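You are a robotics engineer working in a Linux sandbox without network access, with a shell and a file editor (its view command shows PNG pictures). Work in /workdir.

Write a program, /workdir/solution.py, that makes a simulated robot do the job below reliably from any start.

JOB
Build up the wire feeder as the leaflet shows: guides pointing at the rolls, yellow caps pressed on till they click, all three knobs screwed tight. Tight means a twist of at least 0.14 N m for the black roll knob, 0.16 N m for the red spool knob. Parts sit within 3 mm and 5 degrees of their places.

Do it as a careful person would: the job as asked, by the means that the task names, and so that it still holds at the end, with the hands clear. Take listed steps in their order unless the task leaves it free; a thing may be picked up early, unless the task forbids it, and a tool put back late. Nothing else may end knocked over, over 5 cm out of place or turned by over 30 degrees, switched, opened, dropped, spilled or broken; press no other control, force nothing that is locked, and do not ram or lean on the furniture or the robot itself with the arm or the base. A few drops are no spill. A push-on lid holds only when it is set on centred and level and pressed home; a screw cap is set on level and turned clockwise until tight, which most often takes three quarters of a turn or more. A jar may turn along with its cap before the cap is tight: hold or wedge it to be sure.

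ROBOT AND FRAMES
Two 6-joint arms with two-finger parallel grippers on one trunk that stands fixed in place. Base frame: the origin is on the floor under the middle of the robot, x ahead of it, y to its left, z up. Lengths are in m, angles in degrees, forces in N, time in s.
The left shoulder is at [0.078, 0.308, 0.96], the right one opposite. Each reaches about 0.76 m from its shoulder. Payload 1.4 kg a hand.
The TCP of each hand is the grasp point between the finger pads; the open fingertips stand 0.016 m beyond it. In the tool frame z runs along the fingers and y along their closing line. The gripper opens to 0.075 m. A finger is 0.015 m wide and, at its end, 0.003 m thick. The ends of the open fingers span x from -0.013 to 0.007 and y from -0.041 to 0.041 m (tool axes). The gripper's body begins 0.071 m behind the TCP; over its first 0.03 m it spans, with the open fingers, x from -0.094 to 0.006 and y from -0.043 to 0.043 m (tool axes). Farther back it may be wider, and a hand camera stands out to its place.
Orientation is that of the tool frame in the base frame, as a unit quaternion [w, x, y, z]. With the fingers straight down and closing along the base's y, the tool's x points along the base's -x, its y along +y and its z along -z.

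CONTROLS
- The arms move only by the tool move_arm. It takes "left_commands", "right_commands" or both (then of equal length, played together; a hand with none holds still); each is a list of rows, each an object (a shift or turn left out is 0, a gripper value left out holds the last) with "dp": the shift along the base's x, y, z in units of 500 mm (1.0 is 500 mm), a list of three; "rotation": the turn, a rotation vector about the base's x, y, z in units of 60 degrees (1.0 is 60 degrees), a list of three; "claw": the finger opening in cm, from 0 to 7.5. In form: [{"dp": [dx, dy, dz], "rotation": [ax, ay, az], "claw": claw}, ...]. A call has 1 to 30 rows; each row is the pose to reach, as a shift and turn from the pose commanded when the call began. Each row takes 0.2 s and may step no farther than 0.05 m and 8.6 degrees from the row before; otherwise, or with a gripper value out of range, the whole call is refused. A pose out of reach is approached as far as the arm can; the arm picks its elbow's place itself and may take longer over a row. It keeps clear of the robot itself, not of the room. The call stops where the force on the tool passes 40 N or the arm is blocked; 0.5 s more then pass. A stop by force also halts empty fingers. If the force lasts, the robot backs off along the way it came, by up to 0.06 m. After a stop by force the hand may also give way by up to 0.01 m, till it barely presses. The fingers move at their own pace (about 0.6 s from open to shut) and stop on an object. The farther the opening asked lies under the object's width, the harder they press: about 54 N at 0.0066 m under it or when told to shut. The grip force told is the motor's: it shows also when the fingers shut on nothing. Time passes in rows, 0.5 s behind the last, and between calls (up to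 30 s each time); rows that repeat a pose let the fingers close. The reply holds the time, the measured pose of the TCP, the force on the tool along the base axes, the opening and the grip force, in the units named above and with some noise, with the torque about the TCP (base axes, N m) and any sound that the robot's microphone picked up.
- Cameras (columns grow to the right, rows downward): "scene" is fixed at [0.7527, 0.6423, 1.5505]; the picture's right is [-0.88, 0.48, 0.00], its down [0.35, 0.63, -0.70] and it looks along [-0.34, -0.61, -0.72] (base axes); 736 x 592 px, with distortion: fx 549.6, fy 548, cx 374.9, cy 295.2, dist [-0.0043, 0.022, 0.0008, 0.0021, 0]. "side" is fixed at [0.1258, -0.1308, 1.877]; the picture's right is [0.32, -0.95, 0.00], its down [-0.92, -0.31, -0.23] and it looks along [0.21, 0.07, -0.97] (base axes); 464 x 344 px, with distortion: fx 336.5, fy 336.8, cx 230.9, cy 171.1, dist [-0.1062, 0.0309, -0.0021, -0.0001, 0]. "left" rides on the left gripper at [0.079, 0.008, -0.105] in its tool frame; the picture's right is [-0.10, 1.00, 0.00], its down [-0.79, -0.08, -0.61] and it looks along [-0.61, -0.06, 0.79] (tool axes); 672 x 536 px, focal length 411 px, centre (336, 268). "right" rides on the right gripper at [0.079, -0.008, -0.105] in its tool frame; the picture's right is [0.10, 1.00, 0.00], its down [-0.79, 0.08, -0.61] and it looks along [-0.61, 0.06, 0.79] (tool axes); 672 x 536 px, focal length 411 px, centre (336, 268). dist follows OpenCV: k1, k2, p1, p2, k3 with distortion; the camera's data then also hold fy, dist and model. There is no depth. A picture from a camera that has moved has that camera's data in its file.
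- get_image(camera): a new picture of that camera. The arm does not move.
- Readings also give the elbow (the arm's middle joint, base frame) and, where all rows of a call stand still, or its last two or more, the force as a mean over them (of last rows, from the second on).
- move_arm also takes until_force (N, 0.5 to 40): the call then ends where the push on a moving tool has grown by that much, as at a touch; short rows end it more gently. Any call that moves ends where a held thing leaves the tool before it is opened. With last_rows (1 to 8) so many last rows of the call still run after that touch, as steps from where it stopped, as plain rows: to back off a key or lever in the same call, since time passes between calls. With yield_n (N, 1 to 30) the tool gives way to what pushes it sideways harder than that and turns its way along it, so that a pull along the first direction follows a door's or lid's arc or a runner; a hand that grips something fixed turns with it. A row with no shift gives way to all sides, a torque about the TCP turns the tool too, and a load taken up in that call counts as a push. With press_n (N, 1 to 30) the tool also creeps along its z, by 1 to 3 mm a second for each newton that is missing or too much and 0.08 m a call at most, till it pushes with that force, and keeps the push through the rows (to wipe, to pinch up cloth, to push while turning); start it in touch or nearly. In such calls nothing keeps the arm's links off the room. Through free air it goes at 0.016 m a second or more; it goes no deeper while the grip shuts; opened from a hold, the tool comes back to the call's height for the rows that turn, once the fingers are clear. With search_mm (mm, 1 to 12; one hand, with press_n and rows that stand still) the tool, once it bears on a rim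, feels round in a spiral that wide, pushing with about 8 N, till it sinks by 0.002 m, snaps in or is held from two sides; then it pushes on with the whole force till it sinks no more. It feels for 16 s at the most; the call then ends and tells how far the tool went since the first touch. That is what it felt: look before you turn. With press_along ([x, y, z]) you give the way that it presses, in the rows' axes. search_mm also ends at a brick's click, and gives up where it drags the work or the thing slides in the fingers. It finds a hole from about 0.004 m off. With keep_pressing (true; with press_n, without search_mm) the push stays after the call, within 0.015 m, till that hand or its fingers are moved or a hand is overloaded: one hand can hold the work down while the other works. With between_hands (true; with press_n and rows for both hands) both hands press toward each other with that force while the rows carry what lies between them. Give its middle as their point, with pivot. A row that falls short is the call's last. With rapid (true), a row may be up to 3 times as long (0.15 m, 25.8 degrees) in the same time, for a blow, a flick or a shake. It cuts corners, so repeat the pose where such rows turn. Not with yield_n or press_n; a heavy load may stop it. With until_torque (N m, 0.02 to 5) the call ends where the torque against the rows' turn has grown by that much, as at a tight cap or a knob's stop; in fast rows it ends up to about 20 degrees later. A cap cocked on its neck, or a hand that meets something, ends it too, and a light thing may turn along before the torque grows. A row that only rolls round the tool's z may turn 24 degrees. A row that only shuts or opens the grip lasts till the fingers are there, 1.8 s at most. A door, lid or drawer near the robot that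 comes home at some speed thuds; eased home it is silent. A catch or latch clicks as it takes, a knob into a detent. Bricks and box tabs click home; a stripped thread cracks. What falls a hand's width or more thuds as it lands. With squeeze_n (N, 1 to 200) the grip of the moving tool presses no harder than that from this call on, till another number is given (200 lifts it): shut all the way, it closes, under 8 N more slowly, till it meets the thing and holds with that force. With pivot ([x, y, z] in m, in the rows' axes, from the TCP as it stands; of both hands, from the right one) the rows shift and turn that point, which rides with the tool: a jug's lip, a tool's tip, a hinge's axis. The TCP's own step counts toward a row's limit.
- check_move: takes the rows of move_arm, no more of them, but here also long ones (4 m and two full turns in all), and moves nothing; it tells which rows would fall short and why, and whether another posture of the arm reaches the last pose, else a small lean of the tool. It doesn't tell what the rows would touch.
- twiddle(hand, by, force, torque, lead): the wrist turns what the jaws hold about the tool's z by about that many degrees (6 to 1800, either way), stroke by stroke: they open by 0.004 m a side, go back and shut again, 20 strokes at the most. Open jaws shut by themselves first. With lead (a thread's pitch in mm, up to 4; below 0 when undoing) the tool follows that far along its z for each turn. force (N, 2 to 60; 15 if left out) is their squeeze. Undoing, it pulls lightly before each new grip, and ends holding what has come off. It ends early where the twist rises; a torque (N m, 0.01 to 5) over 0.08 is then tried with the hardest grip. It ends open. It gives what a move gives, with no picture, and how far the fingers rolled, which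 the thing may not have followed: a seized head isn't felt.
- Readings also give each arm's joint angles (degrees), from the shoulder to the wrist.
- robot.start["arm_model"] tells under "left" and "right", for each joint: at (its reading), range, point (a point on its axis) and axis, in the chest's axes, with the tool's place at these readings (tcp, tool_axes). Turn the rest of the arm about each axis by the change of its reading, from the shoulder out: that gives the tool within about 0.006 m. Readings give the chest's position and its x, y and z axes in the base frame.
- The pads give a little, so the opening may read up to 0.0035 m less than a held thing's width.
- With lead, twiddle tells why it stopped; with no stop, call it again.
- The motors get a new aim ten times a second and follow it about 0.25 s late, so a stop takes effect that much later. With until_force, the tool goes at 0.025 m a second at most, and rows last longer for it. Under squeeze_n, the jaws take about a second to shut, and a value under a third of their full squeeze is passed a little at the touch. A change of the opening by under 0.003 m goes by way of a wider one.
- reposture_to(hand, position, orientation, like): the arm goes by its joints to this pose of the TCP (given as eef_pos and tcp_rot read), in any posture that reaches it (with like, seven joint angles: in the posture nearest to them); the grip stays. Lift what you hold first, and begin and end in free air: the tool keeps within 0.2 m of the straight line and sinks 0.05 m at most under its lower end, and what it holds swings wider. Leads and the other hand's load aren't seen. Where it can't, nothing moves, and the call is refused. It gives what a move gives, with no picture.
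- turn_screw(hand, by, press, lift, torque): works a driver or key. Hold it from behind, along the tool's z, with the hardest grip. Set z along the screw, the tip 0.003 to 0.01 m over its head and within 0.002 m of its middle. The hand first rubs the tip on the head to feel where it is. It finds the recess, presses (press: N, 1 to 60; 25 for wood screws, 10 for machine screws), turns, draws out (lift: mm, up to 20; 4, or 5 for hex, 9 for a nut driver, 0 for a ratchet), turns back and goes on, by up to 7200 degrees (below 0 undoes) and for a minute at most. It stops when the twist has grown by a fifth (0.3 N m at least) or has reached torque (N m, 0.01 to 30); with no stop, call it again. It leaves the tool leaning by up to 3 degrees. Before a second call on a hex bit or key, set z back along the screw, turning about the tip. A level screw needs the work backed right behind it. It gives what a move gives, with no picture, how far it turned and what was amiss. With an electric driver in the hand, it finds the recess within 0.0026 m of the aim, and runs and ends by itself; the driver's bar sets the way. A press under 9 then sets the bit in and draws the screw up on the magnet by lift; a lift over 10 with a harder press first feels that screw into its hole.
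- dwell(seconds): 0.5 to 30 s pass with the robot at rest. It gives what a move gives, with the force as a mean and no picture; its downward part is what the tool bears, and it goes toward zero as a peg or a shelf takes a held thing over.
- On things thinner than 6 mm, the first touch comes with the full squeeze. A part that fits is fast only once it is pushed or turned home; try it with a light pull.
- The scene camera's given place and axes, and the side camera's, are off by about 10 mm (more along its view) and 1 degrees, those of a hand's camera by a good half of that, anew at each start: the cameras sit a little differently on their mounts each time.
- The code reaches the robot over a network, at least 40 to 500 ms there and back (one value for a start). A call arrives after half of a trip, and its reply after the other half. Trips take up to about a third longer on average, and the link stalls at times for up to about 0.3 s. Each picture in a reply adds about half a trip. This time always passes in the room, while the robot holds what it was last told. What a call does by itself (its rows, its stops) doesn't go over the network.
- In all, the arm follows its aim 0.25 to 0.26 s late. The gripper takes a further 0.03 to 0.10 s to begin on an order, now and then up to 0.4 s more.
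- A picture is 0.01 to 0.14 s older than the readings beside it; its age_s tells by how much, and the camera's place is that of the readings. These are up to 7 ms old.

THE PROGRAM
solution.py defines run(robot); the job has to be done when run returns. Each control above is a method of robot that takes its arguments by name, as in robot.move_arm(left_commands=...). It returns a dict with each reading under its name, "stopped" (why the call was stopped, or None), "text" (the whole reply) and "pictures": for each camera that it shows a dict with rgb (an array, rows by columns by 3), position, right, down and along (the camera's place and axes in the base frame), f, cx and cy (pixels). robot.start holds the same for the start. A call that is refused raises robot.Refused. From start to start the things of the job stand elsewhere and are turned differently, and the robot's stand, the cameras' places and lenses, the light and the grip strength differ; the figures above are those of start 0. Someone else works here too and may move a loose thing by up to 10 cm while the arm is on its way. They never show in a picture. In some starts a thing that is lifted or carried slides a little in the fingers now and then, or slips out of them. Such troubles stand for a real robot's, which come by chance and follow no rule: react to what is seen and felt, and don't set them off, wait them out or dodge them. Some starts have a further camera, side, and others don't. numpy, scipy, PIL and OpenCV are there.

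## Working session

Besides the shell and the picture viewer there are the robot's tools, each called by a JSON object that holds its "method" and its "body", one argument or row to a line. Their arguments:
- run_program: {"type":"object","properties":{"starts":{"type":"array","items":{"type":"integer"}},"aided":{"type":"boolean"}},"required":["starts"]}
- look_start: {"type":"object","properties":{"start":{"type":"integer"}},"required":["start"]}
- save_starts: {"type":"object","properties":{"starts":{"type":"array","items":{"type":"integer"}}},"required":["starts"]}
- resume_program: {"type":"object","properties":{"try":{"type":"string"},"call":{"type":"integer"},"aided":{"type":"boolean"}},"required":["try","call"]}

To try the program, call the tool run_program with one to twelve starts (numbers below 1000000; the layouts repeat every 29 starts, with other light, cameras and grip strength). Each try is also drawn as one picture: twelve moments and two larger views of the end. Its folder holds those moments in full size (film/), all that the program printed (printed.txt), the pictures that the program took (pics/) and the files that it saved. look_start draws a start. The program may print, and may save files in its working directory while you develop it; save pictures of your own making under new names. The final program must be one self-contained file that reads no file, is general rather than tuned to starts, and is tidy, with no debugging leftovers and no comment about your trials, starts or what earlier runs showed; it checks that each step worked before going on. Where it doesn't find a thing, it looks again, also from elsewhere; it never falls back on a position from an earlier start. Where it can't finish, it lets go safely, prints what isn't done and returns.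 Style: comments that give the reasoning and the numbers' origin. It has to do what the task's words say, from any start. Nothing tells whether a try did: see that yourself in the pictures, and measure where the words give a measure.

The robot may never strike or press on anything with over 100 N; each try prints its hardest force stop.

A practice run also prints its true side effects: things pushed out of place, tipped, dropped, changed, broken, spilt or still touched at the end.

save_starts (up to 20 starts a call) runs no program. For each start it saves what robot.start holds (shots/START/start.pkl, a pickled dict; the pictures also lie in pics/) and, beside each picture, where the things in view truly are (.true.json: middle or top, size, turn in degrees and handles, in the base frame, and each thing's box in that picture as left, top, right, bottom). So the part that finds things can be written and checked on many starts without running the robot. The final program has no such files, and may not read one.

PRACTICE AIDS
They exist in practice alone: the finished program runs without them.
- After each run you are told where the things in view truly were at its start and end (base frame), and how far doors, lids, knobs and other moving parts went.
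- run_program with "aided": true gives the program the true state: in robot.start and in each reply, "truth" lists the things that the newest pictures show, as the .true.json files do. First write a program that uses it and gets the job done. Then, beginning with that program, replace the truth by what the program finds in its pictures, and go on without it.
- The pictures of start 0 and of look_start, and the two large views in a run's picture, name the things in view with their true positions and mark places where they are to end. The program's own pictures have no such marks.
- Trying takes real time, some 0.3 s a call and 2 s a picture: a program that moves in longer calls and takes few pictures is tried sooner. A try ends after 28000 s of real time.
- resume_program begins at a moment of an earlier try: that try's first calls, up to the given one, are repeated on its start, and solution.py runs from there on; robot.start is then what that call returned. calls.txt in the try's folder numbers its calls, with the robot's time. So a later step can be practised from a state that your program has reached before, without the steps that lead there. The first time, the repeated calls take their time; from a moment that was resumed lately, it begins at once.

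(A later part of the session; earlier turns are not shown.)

{"method": "run_program", "body": {
  "starts": [16,18,19,21,24,25,26,39,42,30,32,34],
  "aided": true
}}

```text
start 16: the program ran to its end; ended at 2131 s after 1043 calls; force stops 0; side effects: none; picture: runs/022_start16/film.png
truly, at the start (base frame, m): white inlet guide middle [0.345, 0.222, 0.756], turned -4.0 degrees; green middle guide middle [0.427, 0.348, 0.756], turned -180.0 degrees; brass outlet guide middle [0.363, -0.295, 0.756], turned -10.0 degrees; brass pinion middle [0.369, -0.214, 0.75], turned 47.0 degrees; grey drive gear middle [0.377, 0.109, 0.75], turned 102.0 degrees; steel feed roll middle [0.47, 0.269, 0.746], turned -57.0 degrees; red pressure arm middle [0.367, -0.001, 0.752], turned -24.0 degrees; grey drive gear middle [0.731, -0.438, 0.75], turned -154.0 degrees; steel feed roll middle [0.376, -0.361, 0.746], turned -10.0 degrees; red pressure arm middle [0.359, -0.136, 0.752], turned 117.0 degrees; blue wire spool middle [0.615, 0.333, 0.762], turned 151.0 degrees; black roll knob middle [0.484, 0.325, 0.751], turned 161.0 degrees; yellow pivot cap middle [0.346, 0.304, 0.748], turned -90.0 degrees; black roll knob middle [0.46, -0.425, 0.751], turned 40.0 degrees; yellow pivot cap middle [0.347, -0.436, 0.748], turned 79.0 degrees; red spool knob middle [0.556, -0.424, 0.75], turned 179.0 degrees
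truly, at the end (base frame, m): white inlet guide middle [0.489, -0.029, 0.798], turned -91.0 degrees; green middle guide middle [0.488, -0.105, 0.798], turned 92.0 degrees; brass outlet guide middle [0.489, -0.181, 0.798], turned -90.0 degrees; brass pinion middle [0.455, -0.105, 0.792], turned 90.0 degrees; grey drive gear middle [0.473, -0.069, 0.792], turned 122.0 degrees; steel feed roll middle [0.473, -0.14, 0.796], turned -89.0 degrees; red pressure arm middle [0.51, -0.068, 0.794], turned -90.0 degrees; grey drive gear middle [0.473, -0.141, 0.792], turned -73.0 degrees; steel feed roll middle [0.472, -0.069, 0.796], turned 5.0 degrees; red pressure arm middle [0.511, -0.141, 0.794], turned -91.0 degrees; blue wire spool middle [0.521, 0.058, 0.807], turned 120.0 degrees; black roll knob middle [0.473, -0.141, 0.813], turned 131.0 degrees; yellow pivot cap middle [0.522, -0.121, 0.816], turned -155.0 degrees; black roll knob middle [0.473, -0.069, 0.813], turned 99.0 degrees; yellow pivot cap middle [0.522, -0.049, 0.816], turned 138.0 degrees; red spool knob middle [0.521, 0.058, 0.84], turned -105.0 degrees
The wire feeder is built up.
fitted 16 real 2118 cpu 175

start 18: the program ran to its end; ended at 2026 s after 966 calls; force stops 0; side effects: none; picture: runs/022_start18/film.png
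truly, at the start (base frame, m): white inlet guide middle [0.416, 0.23, 0.756], turned 162.0 degrees; green middle guide middle [0.37, 0.232, 0.756], turned 93.0 degrees; brass outlet guide middle [0.446, -0.339, 0.756], turned 5.0 degrees; brass pinion middle [0.564, -0.527, 0.75], turned 41.0 degrees; grey drive gear middle [0.319, 0.029, 0.75], turned -30.0 degrees; steel feed roll middle [0.346, 0.291, 0.746], turned -108.0 degrees; red pressure arm middle [0.41, 0.342, 0.752], turned 89.0 degrees; grey drive gear middle [0.343, -0.327, 0.75], turned 0.0 degrees; steel feed roll middle [0.393, -0.411, 0.746], turned -2.0 degrees; red pressure arm middle [0.321, -0.21, 0.752], turned 10.0 degrees; blue wire spool middle [0.591, 0.28, 0.762], turned -108.0 degrees; black roll knob middle [0.447, 0.482, 0.751], turned 129.0 degrees; yellow pivot cap middle [0.376, 0.434, 0.748], turned -164.0 degrees; black roll knob middle [0.514, -0.426, 0.751], turned 133.0 degrees; yellow pivot cap middle [0.461, -0.4, 0.748], turned -70.0 degrees; red spool knob middle [0.543, -0.291, 0.75], turned -163.0 degrees
truly, at the end (base frame, m): white inlet guide middle [0.438, -0.029, 0.798], turned -90.0 degrees; green middle guide middle [0.438, -0.105, 0.798], turned 90.0 degrees; brass outlet guide middle [0.439, -0.181, 0.798], turned -90.0 degrees; brass pinion middle [0.405, -0.105, 0.792], turned 89.0 degrees; grey drive gear middle [0.423, -0.141, 0.792], turned -33.0 degrees; steel feed roll middle [0.423, -0.141, 0.796], turned -151.0 degrees; red pressure arm middle [0.46, -0.141, 0.794], turned -90.0 degrees; grey drive gear middle [0.423, -0.069, 0.792], turned 91.0 degrees; steel feed roll middle [0.423, -0.069, 0.796], turned -4.0 degrees; red pressure arm middle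 [0.46, -0.069, 0.794], turned -90.0 degrees; blue wire spool middle [0.471, 0.058, 0.807], turned -135.0 degrees; black roll knob middle [0.423, -0.141, 0.813], turned 55.0 degrees; yellow pivot cap middle [0.472, -0.121, 0.816], turned 135.0 degrees; black roll knob middle [0.423, -0.069, 0.813], turned -167.0 degrees; yellow pivot cap middle [0.472, -0.049, 0.816], turned -23.0 degrees; red spool knob middle [0.471, 0.058, 0.84], turned -105.0 degrees
The wire feeder is built up.
fitted 16 real 1985 cpu 133

start 19: the program ran to its end; ended at 2258 s after 1000 calls; force stops 0; side effects: none; picture: runs/022_start19/film.png
truly, at the start (base frame, m): white inlet guide middle [0.37, 0.376, 0.756], turned -95.0 degrees; green middle guide middle [0.337, 0.428, 0.756], turned 45.0 degrees; brass outlet guide middle [0.355, -0.044, 0.756], turned -107.0 degrees; brass pinion middle [0.394, -0.25, 0.75], turned -163.0 degrees; grey drive gear middle [0.361, 0.52, 0.75], turned 57.0 degrees; steel feed roll middle [0.439, 0.411, 0.746], turned -101.0 degrees; red pressure arm middle [0.653, 0.276, 0.752], turned -91.0 degrees; grey drive gear middle [0.439, -0.158, 0.75], turned -68.0 degrees; steel feed roll middle [0.538, -0.14, 0.746], turned 54.0 degrees; red pressure arm middle [0.641, -0.124, 0.752], turned -144.0 degrees; blue wire spool middle [0.708, 0.451, 0.762], turned -85.0 degrees; black roll knob middle [0.513, 0.444, 0.751], turned -105.0 degrees; yellow pivot cap middle [0.455, 0.561, 0.748], turned 19.0 degrees; black roll knob middle [0.506, -0.21, 0.751], turned -151.0 degrees; yellow pivot cap middle [0.533, -0.316, 0.748], turned 108.0 degrees; red spool knob middle [0.626, -0.209, 0.75], turned 150.0 degrees
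truly, at the end (base frame, m): white inlet guide middle [0.488, 0.121, 0.798], turned -89.0 degrees; green middle guide middle [0.488, 0.045, 0.798], turned 91.0 degrees; brass outlet guide middle [0.488, -0.031, 0.798], turned -90.0 degrees; brass pinion middle [0.455, 0.045, 0.792], turned -180.0 degrees; grey drive gear middle [0.473, 0.081, 0.792], turned -42.0 degrees; steel feed roll middle [0.473, 0.081, 0.796], turned 180.0 degrees; red pressure arm middle [0.51, 0.081, 0.794], turned -90.0 degrees; grey drive gear middle [0.473, 0.009, 0.792], turned -29.0 degrees; steel feed roll middle [0.473, 0.009, 0.796], turned 69.0 degrees; red pressure arm middle [0.51, 0.009, 0.794], turned -90.0 degrees; blue wire spool middle [0.521, 0.208, 0.807], turned -120.0 degrees; black roll knob middle [0.473, 0.081, 0.813], turned -136.0 degrees; yellow pivot cap middle [0.522, 0.101, 0.816], turned -42.0 degrees; black roll knob middle [0.473, 0.009, 0.813], turned -121.0 degrees; yellow pivot cap middle [0.522, 0.029, 0.816], turned 137.0 degrees; red spool knob middle [0.521, 0.208, 0.84], turned -135.0 degrees
The wire feeder is built up.
fitted 16 real 2172 cpu 142

start 21: the program ran to its end; ended at 2098 s after 1060 calls; force stops 0; side effects: none; picture: runs/022_start21/film.png
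truly, at the start (base frame, m): white inlet guide middle [0.431, 0.246, 0.756], turned 89.0 degrees; green middle guide middle [0.317, 0.196, 0.756], turned 148.0 degrees; brass outlet guide middle [0.313, -0.262, 0.756], turned 95.0 degrees; brass pinion middle [0.593, -0.241, 0.75], turned -92.0 degrees; grey drive gear middle [0.511, 0.196, 0.75], turned 20.0 degrees; steel feed roll middle [0.324, 0.254, 0.746], turned 92.0 degrees; red pressure arm middle [0.512, 0.372, 0.752], turned 125.0 degrees; grey drive gear middle [0.37, -0.396, 0.75], turned 160.0 degrees; steel feed roll middle [0.496, -0.283, 0.746], turned 3.0 degrees; red pressure arm middle [0.487, -0.516, 0.752], turned -29.0 degrees; blue wire spool middle [0.644, 0.275, 0.762], turned 38.0 degrees; black roll knob middle [0.385, 0.28, 0.751], turned -117.0 degrees; yellow pivot cap middle [0.397, 0.41, 0.748], turned 51.0 degrees; black roll knob middle [0.406, -0.489, 0.751], turned 155.0 degrees; yellow pivot cap middle [0.353, -0.338, 0.748], turned -61.0 degrees; red spool knob middle [0.564, -0.309, 0.75], turned 101.0 degrees
truly, at the end (base frame, m): white inlet guide middle [0.438, -0.029, 0.798], turned -89.0 degrees; green middle guide middle [0.439, -0.105, 0.798], turned 91.0 degrees; brass outlet guide middle [0.439, -0.181, 0.798], turned -91.0 degrees; brass pinion middle [0.405, -0.105, 0.792], turned -90.0 degrees; grey drive gear middle [0.423, -0.141, 0.792], turned -27.0 degrees; steel feed roll middle [0.424, -0.141, 0.796], turned 61.0 degrees; red pressure arm middle [0.461, -0.141, 0.794], turned -90.0 degrees; grey drive gear middle [0.423, -0.069, 0.792], turned -100.0 degrees; steel feed roll middle [0.423, -0.069, 0.796], turned 3.0 degrees; red pressure arm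 middle [0.46, -0.069, 0.794], turned -90.0 degrees; blue wire spool middle [0.471, 0.058, 0.807], turned 0.0 degrees; black roll knob middle [0.423, -0.141, 0.813], turned -144.0 degrees; yellow pivot cap middle [0.472, -0.121, 0.816], turned -7.0 degrees; black roll knob middle [0.423, -0.069, 0.813], turned -129.0 degrees; yellow pivot cap middle [0.472, -0.049, 0.816], turned -29.0 degrees; red spool knob middle [0.471, 0.058, 0.84], turned 165.0 degrees
black roll knob: the fingers did not close on the part
The wire feeder is built up.
fitted 16 real 2007 cpu 127

start 24: the program ran to its end; ended at 3560 s after 1694 calls; force stops 1, the hardest at 40 N; side effects: none; picture: runs/022_start24/film.png
truly, at the start (base frame, m): white inlet guide middle [0.394, -0.01, 0.756], turned -105.0 degrees; green middle guide middle [0.456, 0.196, 0.756], turned 58.0 degrees; brass outlet guide middle [0.419, -0.404, 0.756], turned 26.0 degrees; brass pinion middle [0.423, -0.321, 0.75], turned -173.0 degrees; grey drive gear middle [0.664, 0.104, 0.75], turned -92.0 degrees; steel feed roll middle [0.559, 0.264, 0.746], turned -135.0 degrees; red pressure arm middle [0.392, 0.285, 0.752], turned 97.0 degrees; grey drive gear middle [0.669, -0.548, 0.75], turned 61.0 degrees; steel feed roll middle [0.494, -0.362, 0.746], turned 140.0 degrees; red pressure arm middle [0.619, -0.331, 0.752], turned 37.0 degrees; blue wire spool middle [0.738, 0.267, 0.762], turned -120.0 degrees; black roll knob middle [0.495, 0.318, 0.751], turned 141.0 degrees; yellow pivot cap middle [0.399, 0.353, 0.748], turned 77.0 degrees; black roll knob middle [0.588, -0.437, 0.751], turned 9.0 degrees; yellow pivot cap middle [0.456, -0.459, 0.748], turned 33.0 degrees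; red spool knob middle [0.727, -0.369, 0.75], turned -72.0 degrees
truly, at the end (base frame, m): white inlet guide middle [0.538, -0.079, 0.798], turned -90.0 degrees; green middle guide middle [0.538, -0.155, 0.798], turned 90.0 degrees; brass outlet guide middle [0.538, -0.231, 0.798], turned -90.0 degrees; brass pinion middle [0.505, -0.155, 0.792], turned -180.0 degrees; grey drive gear middle [0.523, -0.119, 0.792], turned -156.0 degrees; steel feed roll middle [0.523, -0.191, 0.796], turned 150.0 degrees; red pressure arm middle [0.561, -0.118, 0.794], turned -91.0 degrees; grey drive gear middle [0.523, -0.191, 0.792], turned 71.0 degrees; steel feed roll middle [0.523, -0.119, 0.796], turned 157.0 degrees; red pressure arm middle [0.56, -0.191, 0.794], turned -90.0 degrees; blue wire spool middle [0.571, 0.008, 0.807], turned -134.0 degrees; black roll knob middle [0.523, -0.191, 0.813], turned 61.0 degrees; yellow pivot cap middle [0.572, -0.171, 0.816], turned -12.0 degrees; black roll knob middle [0.523, -0.119, 0.813], turned 37.0 degrees; yellow pivot cap middle [0.572, -0.099, 0.816], turned 75.0 degrees; red spool knob middle [0.571, 0.008, 0.84], turned -15.0 degrees
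black roll knob: the knob does not get tight
The wire feeder is built up.
fitted 16 real 3425 cpu 217

start 25: the program ran to its end; ended at 2289 s after 1106 calls; force stops 0; side effects: none; picture: runs/022_start25/film.png
truly, at the start (base frame, m): white inlet guide middle [0.347, 0.211, 0.756], turned 100.0 degrees; green middle guide middle [0.432, 0.294, 0.756], turned 126.0 degrees; brass outlet guide middle [0.425, -0.271, 0.756], turned -67.0 degrees; brass pinion middle [0.443, -0.44, 0.75], turned -41.0 degrees; grey drive gear middle [0.363, 0.075, 0.75], turned 120.0 degrees; steel feed roll middle [0.596, 0.214, 0.746], turned -70.0 degrees; red pressure arm middle [0.503, 0.249, 0.752], turned 151.0 degrees; grey drive gear middle [0.355, -0.146, 0.75], turned -141.0 degrees; steel feed roll middle [0.522, -0.328, 0.746], turned -80.0 degrees; red pressure arm middle [0.606, -0.396, 0.752], turned 46.0 degrees; blue wire spool middle [0.701, 0.278, 0.762], turned -73.0 degrees; black roll knob middle [0.594, 0.274, 0.751], turned -124.0 degrees; yellow pivot cap middle [0.351, 0.331, 0.748], turned 115.0 degrees; black roll knob middle [0.484, -0.529, 0.751], turned -68.0 degrees; yellow pivot cap middle [0.51, -0.443, 0.748], turned 122.0 degrees; red spool knob middle [0.57, -0.511, 0.75], turned 137.0 degrees
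truly, at the end (base frame, m): white inlet guide middle [0.488, -0.029, 0.798], turned -90.0 degrees; green middle guide middle [0.489, -0.105, 0.798], turned 90.0 degrees; brass outlet guide middle [0.488, -0.181, 0.798], turned -90.0 degrees; brass pinion middle [0.455, -0.105, 0.792], turned 0.0 degrees; grey drive gear middle [0.473, -0.141, 0.792], turned 77.0 degrees; steel feed roll middle [0.473, -0.141, 0.796], turned -84.0 degrees; red pressure arm middle [0.51, -0.069, 0.794], turned -90.0 degrees; grey drive gear middle [0.473, -0.069, 0.792], turned -102.0 degrees; steel feed roll middle [0.473, -0.069, 0.796], turned -78.0 degrees; red pressure arm middle [0.511, -0.141, 0.794], turned -91.0 degrees; blue wire spool middle [0.521, 0.058, 0.807], turned -134.0 degrees; black roll knob middle [0.473, -0.141, 0.813], turned -156.0 degrees; yellow pivot cap middle [0.522, -0.121, 0.816], turned 114.0 degrees; black roll knob middle [0.473, -0.069, 0.813], turned 2.0 degrees; yellow pivot cap middle [0.522, -0.049, 0.816], turned 170.0 degrees; red spool knob middle [0.521, 0.058, 0.84], turned -151.0 degrees
The wire feeder is built up.
fitted 16 real 2272 cpu 163

start 26: the program ran to its end; ended at 2524 s after 1071 calls; force stops 0; side effects: none; picture: runs/022_start26/film.png
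truly, at the start (base frame, m): white inlet guide middle [0.305, 0.208, 0.756], turned -111.0 degrees; green middle guide middle [0.413, 0.307, 0.756], turned 29.0 degrees; brass outlet guide middle [0.326, -0.263, 0.756], turned -5.0 degrees; brass pinion middle [0.564, -0.352, 0.75], turned 21.0 degrees; grey drive gear middle [0.446, 0.148, 0.75], turned 101.0 degrees; steel feed roll middle [0.525, 0.11, 0.746], turned -86.0 degrees; red pressure arm middle [0.297, -0.007, 0.752], turned 162.0 degrees; grey drive gear middle [0.365, -0.323, 0.75], turned -133.0 degrees; steel feed roll middle [0.413, -0.396, 0.746], turned -100.0 degrees; red pressure arm middle [0.337, -0.204, 0.752], turned -175.0 degrees; blue wire spool middle [0.655, 0.3, 0.762], turned -118.0 degrees; black roll knob middle [0.504, 0.33, 0.751], turned -15.0 degrees; yellow pivot cap middle [0.415, 0.424, 0.748], turned -69.0 degrees; black roll knob middle [0.375, -0.495, 0.751], turned -43.0 degrees; yellow pivot cap middle [0.292, -0.446, 0.748], turned -1.0 degrees; red spool knob middle [0.7, -0.353, 0.75], turned -83.0 degrees
truly, at the end (base frame, m): white inlet guide middle [0.438, -0.079, 0.798], turned -91.0 degrees; green middle guide middle [0.438, -0.155, 0.798], turned -90.0 degrees; brass outlet guide middle [0.438, -0.231, 0.798], turned -90.0 degrees; brass pinion middle [0.405, -0.155, 0.792], turned 0.0 degrees; grey drive gear middle [0.423, -0.191, 0.792], turned 68.0 degrees; steel feed roll middle [0.423, -0.191, 0.796], turned -131.0 degrees; red pressure arm middle [0.461, -0.191, 0.794], turned -91.0 degrees; grey drive gear middle [0.423, -0.119, 0.792], turned -42.0 degrees; steel feed roll middle [0.422, -0.119, 0.796], turned -83.0 degrees; red pressure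 arm middle [0.46, -0.119, 0.794], turned -90.0 degrees; blue wire spool middle [0.471, 0.008, 0.807], turned -135.0 degrees; black roll knob middle [0.423, -0.191, 0.813], turned -59.0 degrees; yellow pivot cap middle [0.472, -0.171, 0.816], turned -126.0 degrees; black roll knob middle [0.423, -0.119, 0.813], turned 34.0 degrees; yellow pivot cap middle [0.472, -0.099, 0.816], turned 72.0 degrees; red spool knob middle [0.471, 0.008, 0.84], turned -15.0 degrees
The wire feeder is built up.
fitted 16 real 2311 cpu 167

start 39: the program ran to its end; ended at 2050 s after 1053 calls; force stops 0; side effects: none; picture: runs/022_start39/film.png
truly, at the start (base frame, m): green middle guide middle [0.18, 0.51, 0.756], turned -179.0 degrees; brass outlet guide middle [0.476, 0.144, 0.756], turned -124.0 degrees; brass pinion middle [0.655, 0.213, 0.75], turned 53.0 degrees; grey drive gear middle [0.218, 0.458, 0.75], turned 77.0 degrees; steel feed roll middle [0.261, 0.588, 0.746], turned 25.0 degrees; red pressure arm middle [0.381, 0.578, 0.752], turned 114.0 degrees; grey drive gear middle [0.498, 0.475, 0.75], turned -153.0 degrees; steel feed roll middle [0.724, 0.256, 0.746], turned -122.0 degrees; red pressure arm middle [0.595, 0.115, 0.752], turned -103.0 degrees; blue wire spool middle [0.205, 0.737, 0.762], turned -155.0 degrees; black roll knob middle [0.098, 0.462, 0.751], turned 17.0 degrees; yellow pivot cap middle [0.066, 0.609, 0.748], turned -132.0 degrees; black roll knob middle [0.681, 0.141, 0.751], turned 29.0 degrees; yellow pivot cap middle [0.525, 0.049, 0.748], turned -86.0 degrees; red spool knob middle [0.726, 0.062, 0.75], turned -115.0 degrees
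truly, at the end (base frame, m): white inlet guide middle [0.401, 0.36, 0.798], turned -45.0 degrees; green middle guide middle [0.455, 0.306, 0.798], turned 133.0 degrees; brass outlet guide middle [0.508, 0.253, 0.798], turned -45.0 degrees; brass pinion middle [0.431, 0.283, 0.792], turned 45.0 degrees; grey drive gear middle [0.418, 0.321, 0.792], turned 59.0 degrees; steel feed roll middle [0.418, 0.321, 0.796], turned -50.0 degrees; red pressure arm middle [0.445, 0.347, 0.794], turned -45.0 degrees; grey drive gear middle [0.469, 0.27, 0.792], turned 137.0 degrees; steel feed roll middle [0.469, 0.27, 0.796], turned -151.0 degrees; red pressure arm middle [0.496, 0.296, 0.794], turned -45.0 degrees; blue wire spool middle [0.363, 0.444, 0.807], turned -180.0 degrees; black roll knob middle [0.47, 0.27, 0.813], turned -75.0 degrees; yellow pivot cap middle [0.439, 0.37, 0.816], turned 149.0 degrees; black roll knob middle [0.419, 0.321, 0.813], turned 59.0 degrees; yellow pivot cap middle [0.49, 0.319, 0.816], turned -54.0 degrees; red spool knob middle [0.363, 0.445, 0.84], turned -45.0 degrees
black roll knob: the arm was stopped on its way
black roll knob: the arm was stopped on its way
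black roll knob: the arm was stopped on its way
black roll knob: the arm was stopped on its way
black roll knob: the arm was stopped on its way
black roll knob: the arm was stopped on its way
The wire feeder is built up.
fitted 16 real 2068 cpu 194

start 42: the program ran to its end; ended at 2495 s after 988 calls; force stops 0; side effects: none; picture: runs/022_start42/film.png
truly, at the start (base frame, m): white inlet guide middle [0.366, 0.067, 0.756], turned -3.0 degrees; green middle guide middle [0.445, 0.171, 0.756], turned -145.0 degrees; brass outlet guide middle [0.418, -0.302, 0.756], turned 91.0 degrees; brass pinion middle [0.36, -0.297, 0.75], turned 58.0 degrees; grey drive gear middle [0.636, 0.032, 0.75], turned 51.0 degrees; steel feed roll middle [0.593, 0.295, 0.746], turned -58.0 degrees; red pressure arm middle [0.604, 0.213, 0.752], turned -57.0 degrees; grey drive gear middle [0.444, -0.435, 0.75], turned -77.0 degrees; steel feed roll middle [0.582, -0.3, 0.746], turned 24.0 degrees; red pressure arm middle [0.37, -0.201, 0.752], turned 36.0 degrees; blue wire spool middle [0.71, 0.336, 0.762], turned 56.0 degrees; black roll knob middle [0.47, 0.412, 0.751], turned 153.0 degrees; yellow pivot cap middle [0.406, 0.404, 0.748], turned -157.0 degrees; black roll knob middle [0.603, -0.503, 0.751], turned -124.0 degrees; yellow pivot cap middle [0.368, -0.47, 0.748], turned 176.0 degrees; red spool knob middle [0.449, -0.368, 0.75], turned 107.0 degrees
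truly, at the end (base frame, m): white inlet guide middle [0.488, -0.029, 0.798], turned -90.0 degrees; green middle guide middle [0.489, -0.104, 0.798], turned -90.0 degrees; brass outlet guide middle [0.489, -0.181, 0.798], turned -90.0 degrees; brass pinion middle [0.455, -0.105, 0.792], turned 90.0 degrees; grey drive gear middle [0.473, -0.141, 0.792], turned 52.0 degrees; steel feed roll middle [0.473, -0.141, 0.796], turned -87.0 degrees; red pressure arm middle [0.51, -0.141, 0.794], turned -90.0 degrees; grey drive gear middle [0.473, -0.069, 0.792], turned 23.0 degrees; steel feed roll middle [0.472, -0.069, 0.796], turned 24.0 degrees; red pressure arm middle [0.51, -0.069, 0.794], turned -90.0 degrees; blue wire spool middle [0.521, 0.058, 0.807], turned -14.0 degrees; black roll knob middle [0.473, -0.069, 0.813], turned 111.0 degrees; yellow pivot cap middle [0.522, -0.121, 0.816], turned 146.0 degrees; black roll knob middle [0.473, -0.141, 0.813], turned -63.0 degrees; yellow pivot cap middle [0.522, -0.049, 0.816], turned -121.0 degrees; red spool knob middle [0.521, 0.058, 0.84], turned -180.0 degrees
The wire feeder is built up.
fitted 16 real 2283 cpu 157

start 30: the program ran to its end; ended at 2287 s after 963 calls; force stops 0; side effects: none; picture: runs/022_start30/film.png
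truly, at the start (base frame, m): white inlet guide middle [0.325, 0.215, 0.756], turned 60.0 degrees; green middle guide middle [0.367, 0.272, 0.756], turned 44.0 degrees; brass outlet guide middle [0.314, -0.27, 0.756], turned 32.0 degrees; brass pinion middle [0.566, -0.518, 0.75], turned -15.0 degrees; grey drive gear middle [0.299, 0.003, 0.75], turned 144.0 degrees; steel feed roll middle [0.382, 0.178, 0.746], turned -23.0 degrees; red pressure arm middle [0.478, 0.193, 0.752], turned 93.0 degrees; grey drive gear middle [0.505, -0.329, 0.75], turned 172.0 degrees; steel feed roll middle [0.385, -0.354, 0.746], turned 122.0 degrees; red pressure arm middle [0.316, -0.374, 0.752], turned 73.0 degrees; blue wire spool middle [0.447, 0.413, 0.762], turned 11.0 degrees; black roll knob middle [0.548, 0.26, 0.751], turned 171.0 degrees; yellow pivot cap middle [0.35, 0.369, 0.748], turned 123.0 degrees; black roll knob middle [0.448, -0.515, 0.751], turned 5.0 degrees; yellow pivot cap middle [0.418, -0.41, 0.748], turned -97.0 degrees; red spool knob middle [0.61, -0.375, 0.75], turned -143.0 degrees
truly, at the end (base frame, m): white inlet guide middle [0.439, -0.029, 0.798], turned -88.0 degrees; green middle guide middle [0.439, -0.105, 0.798], turned -88.0 degrees; brass outlet guide middle [0.438, -0.181, 0.798], turned -89.0 degrees; brass pinion middle [0.405, -0.105, 0.792], turned 0.0 degrees; grey drive gear middle [0.423, -0.069, 0.792], turned -175.0 degrees; steel feed roll middle [0.423, -0.141, 0.796], turned -54.0 degrees; red pressure arm middle [0.46, -0.141, 0.794], turned -90.0 degrees; grey drive gear middle [0.423, -0.141, 0.792], turned -120.0 degrees; steel feed roll middle [0.423, -0.069, 0.796], turned 137.0 degrees; red pressure arm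 middle [0.46, -0.069, 0.794], turned -90.0 degrees; blue wire spool middle [0.471, 0.058, 0.807], turned -45.0 degrees; black roll knob middle [0.423, -0.141, 0.813], turned 120.0 degrees; yellow pivot cap middle [0.472, -0.121, 0.816], turned 20.0 degrees; black roll knob middle [0.423, -0.069, 0.813], turned 78.0 degrees; yellow pivot cap middle [0.472, -0.049, 0.816], turned -52.0 degrees; red spool knob middle [0.471, 0.058, 0.84], turned -75.0 degrees
The wire feeder is built up.
fitted 16 real 2156 cpu 130

start 32: the program ran to its end; ended at 2047 s after 1003 calls; force stops 0; side effects: none; picture: runs/022_start32/film.png
truly, at the start (base frame, m): white inlet guide middle [0.313, 0.052, 0.756], turned -33.0 degrees; green middle guide middle [0.419, 0.225, 0.756], turned 105.0 degrees; brass outlet guide middle [0.399, -0.382, 0.756], turned -24.0 degrees; brass pinion middle [0.597, -0.363, 0.75], turned -50.0 degrees; grey drive gear middle [0.487, 0.335, 0.75], turned 5.0 degrees; steel feed roll middle [0.375, 0.204, 0.746], turned 9.0 degrees; red pressure arm middle [0.577, -0.006, 0.752], turned -171.0 degrees; grey drive gear middle [0.545, -0.569, 0.75], turned 115.0 degrees; steel feed roll middle [0.378, -0.445, 0.746], turned -102.0 degrees; red pressure arm middle [0.519, -0.396, 0.752], turned 51.0 degrees; blue wire spool middle [0.605, 0.281, 0.762], turned 109.0 degrees; black roll knob middle [0.393, 0.406, 0.751], turned -146.0 degrees; yellow pivot cap middle [0.393, 0.346, 0.748], turned -41.0 degrees; black roll knob middle [0.434, -0.428, 0.751], turned 149.0 degrees; yellow pivot cap middle [0.394, -0.51, 0.748], turned -128.0 degrees; red spool knob middle [0.634, -0.49, 0.75], turned 46.0 degrees
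truly, at the end (base frame, m): white inlet guide middle [0.438, -0.079, 0.798], turned -90.0 degrees; green middle guide middle [0.439, -0.155, 0.798], turned 90.0 degrees; brass outlet guide middle [0.439, -0.231, 0.798], turned -90.0 degrees; brass pinion middle [0.405, -0.155, 0.792], turned 0.0 degrees; grey drive gear middle [0.423, -0.119, 0.792], turned -52.0 degrees; steel feed roll middle [0.423, -0.191, 0.796], turned -32.0 degrees; red pressure arm middle [0.461, -0.191, 0.794], turned -90.0 degrees; grey drive gear middle [0.423, -0.191, 0.792], turned 153.0 degrees; steel feed roll middle [0.423, -0.119, 0.796], turned -72.0 degrees; red pressure arm middle [0.46, -0.119, 0.794], turned -90.0 degrees; blue wire spool middle [0.471, 0.008, 0.807], turned 60.0 degrees; black roll knob middle [0.423, -0.191, 0.813], turned 152.0 degrees; yellow pivot cap middle [0.472, -0.171, 0.816], turned -83.0 degrees; black roll knob middle [0.423, -0.119, 0.813], turned -150.0 degrees; yellow pivot cap middle [0.472, -0.099, 0.816], turned -86.0 degrees; red spool knob middle [0.471, 0.008, 0.84], turned 105.0 degrees
black roll knob: the fingers did not close on the part
The wire feeder is built up.
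fitted 16 real 1996 cpu 143

start 34: the program ran to its end; ended at 4462 s after 2556 calls; force stops 0; side effects: none; picture: runs/022_start34/film.png
truly, at the start (base frame, m): white inlet guide middle [0.344, 0.208, 0.756], turned 14.0 degrees; green middle guide middle [0.492, 0.242, 0.756], turned -64.0 degrees; brass outlet guide middle [0.547, -0.286, 0.756], turned 9.0 degrees; brass pinion middle [0.652, -0.179, 0.75], turned 73.0 degrees; grey drive gear middle [0.518, 0.437, 0.75], turned 73.0 degrees; steel feed roll middle [0.43, 0.164, 0.746], turned 83.0 degrees; red pressure arm middle [0.352, -0.048, 0.752], turned -6.0 degrees; grey drive gear middle [0.361, -0.188, 0.75], turned 155.0 degrees; steel feed roll middle [0.418, -0.36, 0.746], turned 161.0 degrees; red pressure arm middle [0.485, -0.472, 0.752], turned -179.0 degrees; blue wire spool middle [0.677, 0.407, 0.762], turned -85.0 degrees; black roll knob middle [0.449, 0.332, 0.751], turned -158.0 degrees; yellow pivot cap middle [0.367, 0.275, 0.748], turned -118.0 degrees; black roll knob middle [0.56, -0.342, 0.751], turned 64.0 degrees; yellow pivot cap middle [0.511, -0.401, 0.748], turned 51.0 degrees; red spool knob middle [0.619, -0.307, 0.75], turned 43.0 degrees
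truly, at the end (base frame, m): white inlet guide middle [0.488, -0.029, 0.798], turned -91.0 degrees; green middle guide middle [0.488, -0.105, 0.798], turned -91.0 degrees; brass outlet guide middle [0.488, -0.18, 0.798], turned -91.0 degrees; brass pinion middle [0.455, -0.105, 0.792], turned 90.0 degrees; grey drive gear middle [0.473, -0.141, 0.792], turned 22.0 degrees; steel feed roll middle [0.473, -0.141, 0.796], turned 37.0 degrees; red pressure arm middle [0.51, -0.069, 0.794], turned -90.0 degrees; grey drive gear middle [0.473, -0.069, 0.792], turned 124.0 degrees; steel feed roll middle [0.473, -0.069, 0.796], turned 171.0 degrees; red pressure arm middle [0.51, -0.141, 0.794], turned -90.0 degrees; blue wire spool middle [0.521, 0.058, 0.807], turned -120.0 degrees; black roll knob middle [0.473, -0.141, 0.813], turned 158.0 degrees; yellow pivot cap middle [0.522, -0.121, 0.816], turned -179.0 degrees; black roll knob middle [0.473, -0.069, 0.813], turned 108.0 degrees; yellow pivot cap middle [0.522, -0.049, 0.816], turned 96.0 degrees; red spool knob middle [0.521, 0.058, 0.84], turned 105.0 degrees
black roll knob: the part is not found within reach
black roll knob: the knob does not get tight
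black roll knob: the knob does not get tight
The wire feeder is built up.
fitted 16 real 4407 cpu 183
```

```bash
cd /workdir; grep -n -B6 -A3 "was stopped on its way" runs/022_start39/out.txt | cut -c1-220 | head -80
```

```text
223-994s c520 p71 align 0.85 551 [-0.1 0.1 1.0]
224-994s c520 p71 on seat black roll knob 0.67 138 [0.1 -0.2 1.0 0.1 0.2 -0.9]
225-994s c520 p71 done black roll knob ([0.419, 0.321, 0.813], 59.0, 0)
226-994s c520 p71 move black roll knob left 6.38 A -30 26.00 [96.0 462.3 750.5] [244.9 559.6 737.5]
227-1010s c523 p71 !! move_arm  None OOR
228-1012s c526 p71 !! move_arm  None OOR
229:black roll knob: the arm was stopped on its way
230-1013s c527 p71 move black roll knob left 6.45 A -30 26.00 [96.0 462.3 750.5] [142.9 580.0 737.5]
231-1021s c529 p71 !! move_arm  None OOR
232-1024s c532 p71 !! move_arm  None OOR
233:black roll knob: the arm was stopped on its way
234-1024s c533 p71 move black roll knob left 6.62 A -30 26.00 [96.0 462.3 750.5] [108.8 553.0 737.5]
235-1033s c535 p71 !! move_arm  None OOR
236-1035s c538 p71 !! move_arm  None OOR
237:black roll knob: the arm was stopped on its way
238-1036s c539 p71 move black roll knob left 6.66 A -35 26.00 [96.0 462.3 750.5] [145.8 581.3 737.5]
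239-1045s c541 p71 !! move_arm  None OOR
240-1048s c544 p71 !! move_arm  None OOR
241:black roll knob: the arm was stopped on its way
242-1048s c545 p71 move black roll knob left 6.62 A -30 26.00 [96.0 462.3 750.5] [163.7 557.8 737.5]
243-1056s c547 p71 !! move_arm  None OOR
244-1056s c548 p71 !! refused reposture_to it found no way there; nothing moved
245-1056s c549 p71 !! refused reposture_to it found no way there; nothing moved
246-1058s c550 p71 !! move_arm  None OOR
247-1058s c551 p71 !! refused reposture_to it found no way there; nothing moved
248:black roll knob: the arm was stopped on its way
249-1058s c551 p71 move black roll knob left 6.33 A -30 26.00 [96.0 462.3 750.5] [186.3 544.2 737.5]
250-1058s c552 p71 !! refused reposture_to it found no way there; nothing moved
251-1066s c553 p71 !! move_arm  None OOR
252-1066s c554 p71 !! refused reposture_to it found no way there; nothing moved
253-1066s c555 p71 !! refused reposture_to it found no way there; nothing moved
254-1067s c556 p71 !! move_arm  None OOR
255-1067s c557 p71 !! refused reposture_to it found no way there; nothing moved
256:black roll knob: the arm was stopped on its way
257-1067s c557 p71 move black roll knob left 7.20 A -30 26.00 [96.0 462.3 750.5] [146.2 542.7 737.5]
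258-1067s c558 p71 !! refused reposture_to it found no way there; nothing moved
259-1079s c562 p72 close 0 0.70 [-0.1 2.0 -0.6 -0.0 -0.1 -0.0]
```

```bash
cd /workdir; grep -n -E "turned|tighten|turning|tight$|!!|not " runs/022_start24/out.txt | cut -c1-150 | awk 'NR<=140' | tail -120
```

```text
226:1204s c545 p75 tighten 4.00 0.94 0.54
227:1206s c546 p75 tighten 5.00 2.24 0.51
228:1207s c547 p75 tighten 6.00 3.91 0.34
229:1208s c548 p75 tighten 7.00 4.80 0.37
230:1210s c549 p75 tighten 8.00 5.69 0.41
231:1214s c551 p75 turned z20 y37 t0 6.09 True 0.56 24.60 [-1.2 -6.0 20.6]
233:1221s c556 p75 tighten 3.00 0.38 0.52
234:1222s c557 p75 tighten 4.00 1.23 0.52
235:1224s c558 p75 tighten 5.00 2.63 0.46
236:1225s c559 p75 tighten 6.00 4.00 0.32
237:1226s c560 p75 tighten 7.00 5.28 0.38
238:1230s c562 p75 turned z20 y37 t0 6.20 True 0.46 24.80 [0.8 3.3 19.1]
240:1238s c567 p75 tighten 3.00 0.57 0.49
241:1239s c568 p75 tighten 4.00 1.32 0.51
242:1241s c569 p75 tighten 5.00 2.24 0.53
243:1242s c570 p75 tighten 6.00 3.45 0.42
244:1243s c571 p75 tighten 7.00 4.92 0.39
245:1245s c572 p75 tighten 8.00 5.69 0.41
246:1249s c574 p75 turned z20 y37 t0 6.34 True 0.51 24.60 [0.9 2.9 20.2]
248:1257s c579 p75 tighten 3.00 0.50 0.48
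249:1258s c580 p75 tighten 4.00 0.96 0.53
250:1260s c581 p75 tighten 5.00 2.40 0.53
251:1261s c582 p75 tighten 6.00 3.86 0.36
252:1262s c583 p75 tighten 7.00 4.94 0.42
253:1264s c584 p75 tighten 8.00 5.56 0.46
254:1268s c586 p75 turned z20 y37 t0 6.46 True 0.50 24.80 [1.0 3.5 18.9]
256:1275s c591 p75 tighten 3.00 0.46 0.48
257:1276s c592 p75 tighten 4.00 1.37 0.55
258:1278s c593 p75 tighten 5.00 2.35 0.49
259:1279s c594 p75 tighten 6.00 3.88 0.31
260:1280s c595 p75 tighten 7.00 5.11 0.39
261:1284s c597 p75 turned z20 y37 t0 6.57 True 0.48 24.80 [1.1 3.0 20.0]
263:1292s c602 p75 tighten 3.00 0.41 0.49
264:1293s c603 p75 tighten 4.00 1.00 0.57
293:1416s c655 p82 turning right 29 10
299:1451s c670 p83 turned z27 y170 t0 0.54 False 0.06 24.80 [0.4 -2.2 18.0]
301:1473s c679 p83 turned z26 y-25 t0 1.09 False 0.04 25.20 [0.1 -0.7 19.1]
303:1494s c688 p83 turned z26 y141 t0 1.63 False 0.12 24.80 [0.2 -0.2 18.4]
305:1516s c697 p83 turned z25 y-55 t0 2.18 False 0.09 25.10 [0.1 -0.8 19.1]
307:1538s c706 p83 turned z24 y110 t0 2.72 False 0.08 24.60 [0.7 -0.4 19.1]
309:1560s c715 p83 turned z24 y-84 t0 3.27 False 0.11 25.10 [0.5 -0.5 18.6]
311:1582s c724 p83 turned z23 y81 t0 3.81 False 0.11 24.60 [0.6 -1.1 18.6]
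313:1604s c733 p83 turned z22 y-114 t0 4.36 False 0.12 25.10 [0.2 0.1 18.0]
315:1626s c742 p83 turned z22 y51 t0 4.90 False 0.11 24.60 [0.2 -0.2 18.4]
317:1647s c751 p83 turned z21 y-144 t0 5.44 False 0.12 25.10 [0.2 -0.6 18.8]
319:1667s c759 p83 turned z20 y71 t0 5.85 True 0.24 24.60 [0.3 -1.0 18.3]
321:1677s c764 p83 tighten 3.00 1.43 0.29
322:1679s c765 p83 tighten 4.00 2.57 0.30
323:1680s c766 p83 tighten 5.00 3.23 0.31
324:1682s c767 p83 tighten 6.00 4.38 0.32
325:1683s c768 p83 tighten 7.00 5.29 0.28
326:1686s c770 p83 turned z20 y61 t0 5.97 True 0.46 24.90 [2.1 2.0 18.6]
328:1694s c775 p83 tighten 3.00 0.42 0.45
329:1695s c776 p83 tighten 4.00 1.63 0.43
330:1697s c777 p83 tighten 5.00 2.61 0.45
331:1698s c778 p83 tighten 6.00 3.33 0.47
332:1699s c779 p83 tighten 7.00 4.36 0.51
333:1701s c780 p83 tighten 8.00 4.86 0.53
334:1702s c781 p83 tighten 9.00 5.73 0.62
335:1706s c783 p83 turned z20 y61 t0 6.09 True 0.43 24.90 [2.1 2.7 18.9]
337:1713s c788 p83 tighten 3.00 0.57 0.47
338:1715s c789 p83 tighten 4.00 1.92 0.40
339:1716s c790 p83 tighten 5.00 2.83 0.44
340:1718s c791 p83 tighten 6.00 3.69 0.45
341:1719s c792 p83 tighten 7.00 4.50 0.43
342:1720s c793 p83 tighten 8.00 5.25 0.55
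343:1724s c795 p83 turned z20 y61 t0 6.20 True 0.46 24.90 [1.7 2.1 19.5]
345:1731s c800 p83 tighten 3.00 0.56 0.51
346:1732s c801 p83 tighten 4.00 1.71 0.43
347:1734s c802 p83 tighten 5.00 2.73 0.46
348:1735s c803 p83 tighten 6.00 3.49 0.46
349:1737s c804 p83 tighten 7.00 4.30 0.50
350:1738s c805 p83 tighten 8.00 5.02 0.55
351:1742s c807 p83 turned z20 y61 t0 6.32 True 0.47 24.90 [1.8 2.0 19.3]
353:1750s c812 p83 tighten 3.00 0.54 0.50
354:1751s c813 p83 tighten 4.00 1.95 0.39
355:1753s c814 p83 tighten 5.00 2.96 0.43
356:1754s c815 p83 tighten 6.00 3.61 0.43
357:1756s c816 p83 tighten 7.00 4.32 0.46
358:1757s c817 p83 tighten 8.00 5.25 0.51
359:1761s c819 p83 turned z20 y61 t0 6.44 True 0.50 24.90 [1.8 2.1 20.0]
361:1768s c824 p83 tighten 3.00 0.50 0.42
362:1769s c825 p83 tighten 4.00 1.76 0.42
363:1771s c826 p83 tighten 5.00 2.60 0.45
364:1772s c827 p83 tighten 6.00 3.45 0.50
365:1774s c828 p83 tighten 7.00 4.29 0.53
366:1775s c829 p83 tighten 8.00 5.17 0.56
367:1779s c831 p83 turned z20 y61 t0 6.55 True 0.45 25.10 [0.8 -0.3 18.8]
369:1787s c836 p83 tighten 3.00 0.48 0.48
370:1788s c837 p83 tighten 4.00 2.03 0.43
371:1789s c838 p83 tighten 5.00 2.43 0.45
372:1791s c839 p83 tighten 6.00 3.48 0.46
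373:1792s c840 p83 tighten 7.00 4.33 0.47
374:1794s c841 p83 tighten 8.00 5.02 0.56
375:1798s c843 p83 turned z20 y61 t0 6.67 True 0.42 24.80 [2.9 4.9 19.0]
377:1805s c848 p83 tighten 3.00 0.60 0.53
378:1806s c849 p83 tighten 4.00 1.89 0.46
379:1808s c850 p83 tighten 5.00 2.55 0.45
380:1809s c851 p83 tighten 6.00 3.77 0.47
381:1810s c852 p83 tighten 7.00 4.22 0.47
382:1812s c853 p83 tighten 8.00 5.06 0.54
383:1816s c855 p83 turned z20 y61 t0 6.79 True 0.47 24.90 [1.8 2.0 19.6]
385:1822s c860 p83 tighten 3.00 0.47 0.43
386:1824s c861 p83 tighten 4.00 1.89 0.42
387:1825s c862 p83 tighten 5.00 2.61 0.47
388:1827s c863 p83 tighten 6.00 3.49 0.50
389:1828s c864 p83 tighten 7.00 4.38 0.52
390:1829s c865 p83 tighten 8.00 5.09 0.53
391:1833s c867 p83 turned z20 y61 t0 6.92 True 0.30 24.60 [3.8 5.1 19.3]
393:1841s c872 p83 tighten 3.00 0.55 0.49
394:1842s c873 p83 tighten 4.00 1.70 0.41
395:1844s c874 p83 tighten 5.00 2.82 0.45
396:1845s c875 p83 tighten 6.00 3.76 0.45
397:1847s c876 p83 tighten 7.00 4.43 0.44
398:1848s c877 p83 tighten 8.00 5.29 0.53
399:1852s c879 p83 turned z20 y61 t0 7.04 True 0.44 25.10 [0.5 -0.7 19.8]
401:1859s c884 p83 tighten 3.00 0.60 0.47
402:1861s c885 p83 tighten 4.00 2.12 0.43
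403:1862s c886 p83 tighten 5.00 2.94 0.43
404:1863s c887 p83 tighten 6.00 3.70 0.44
```

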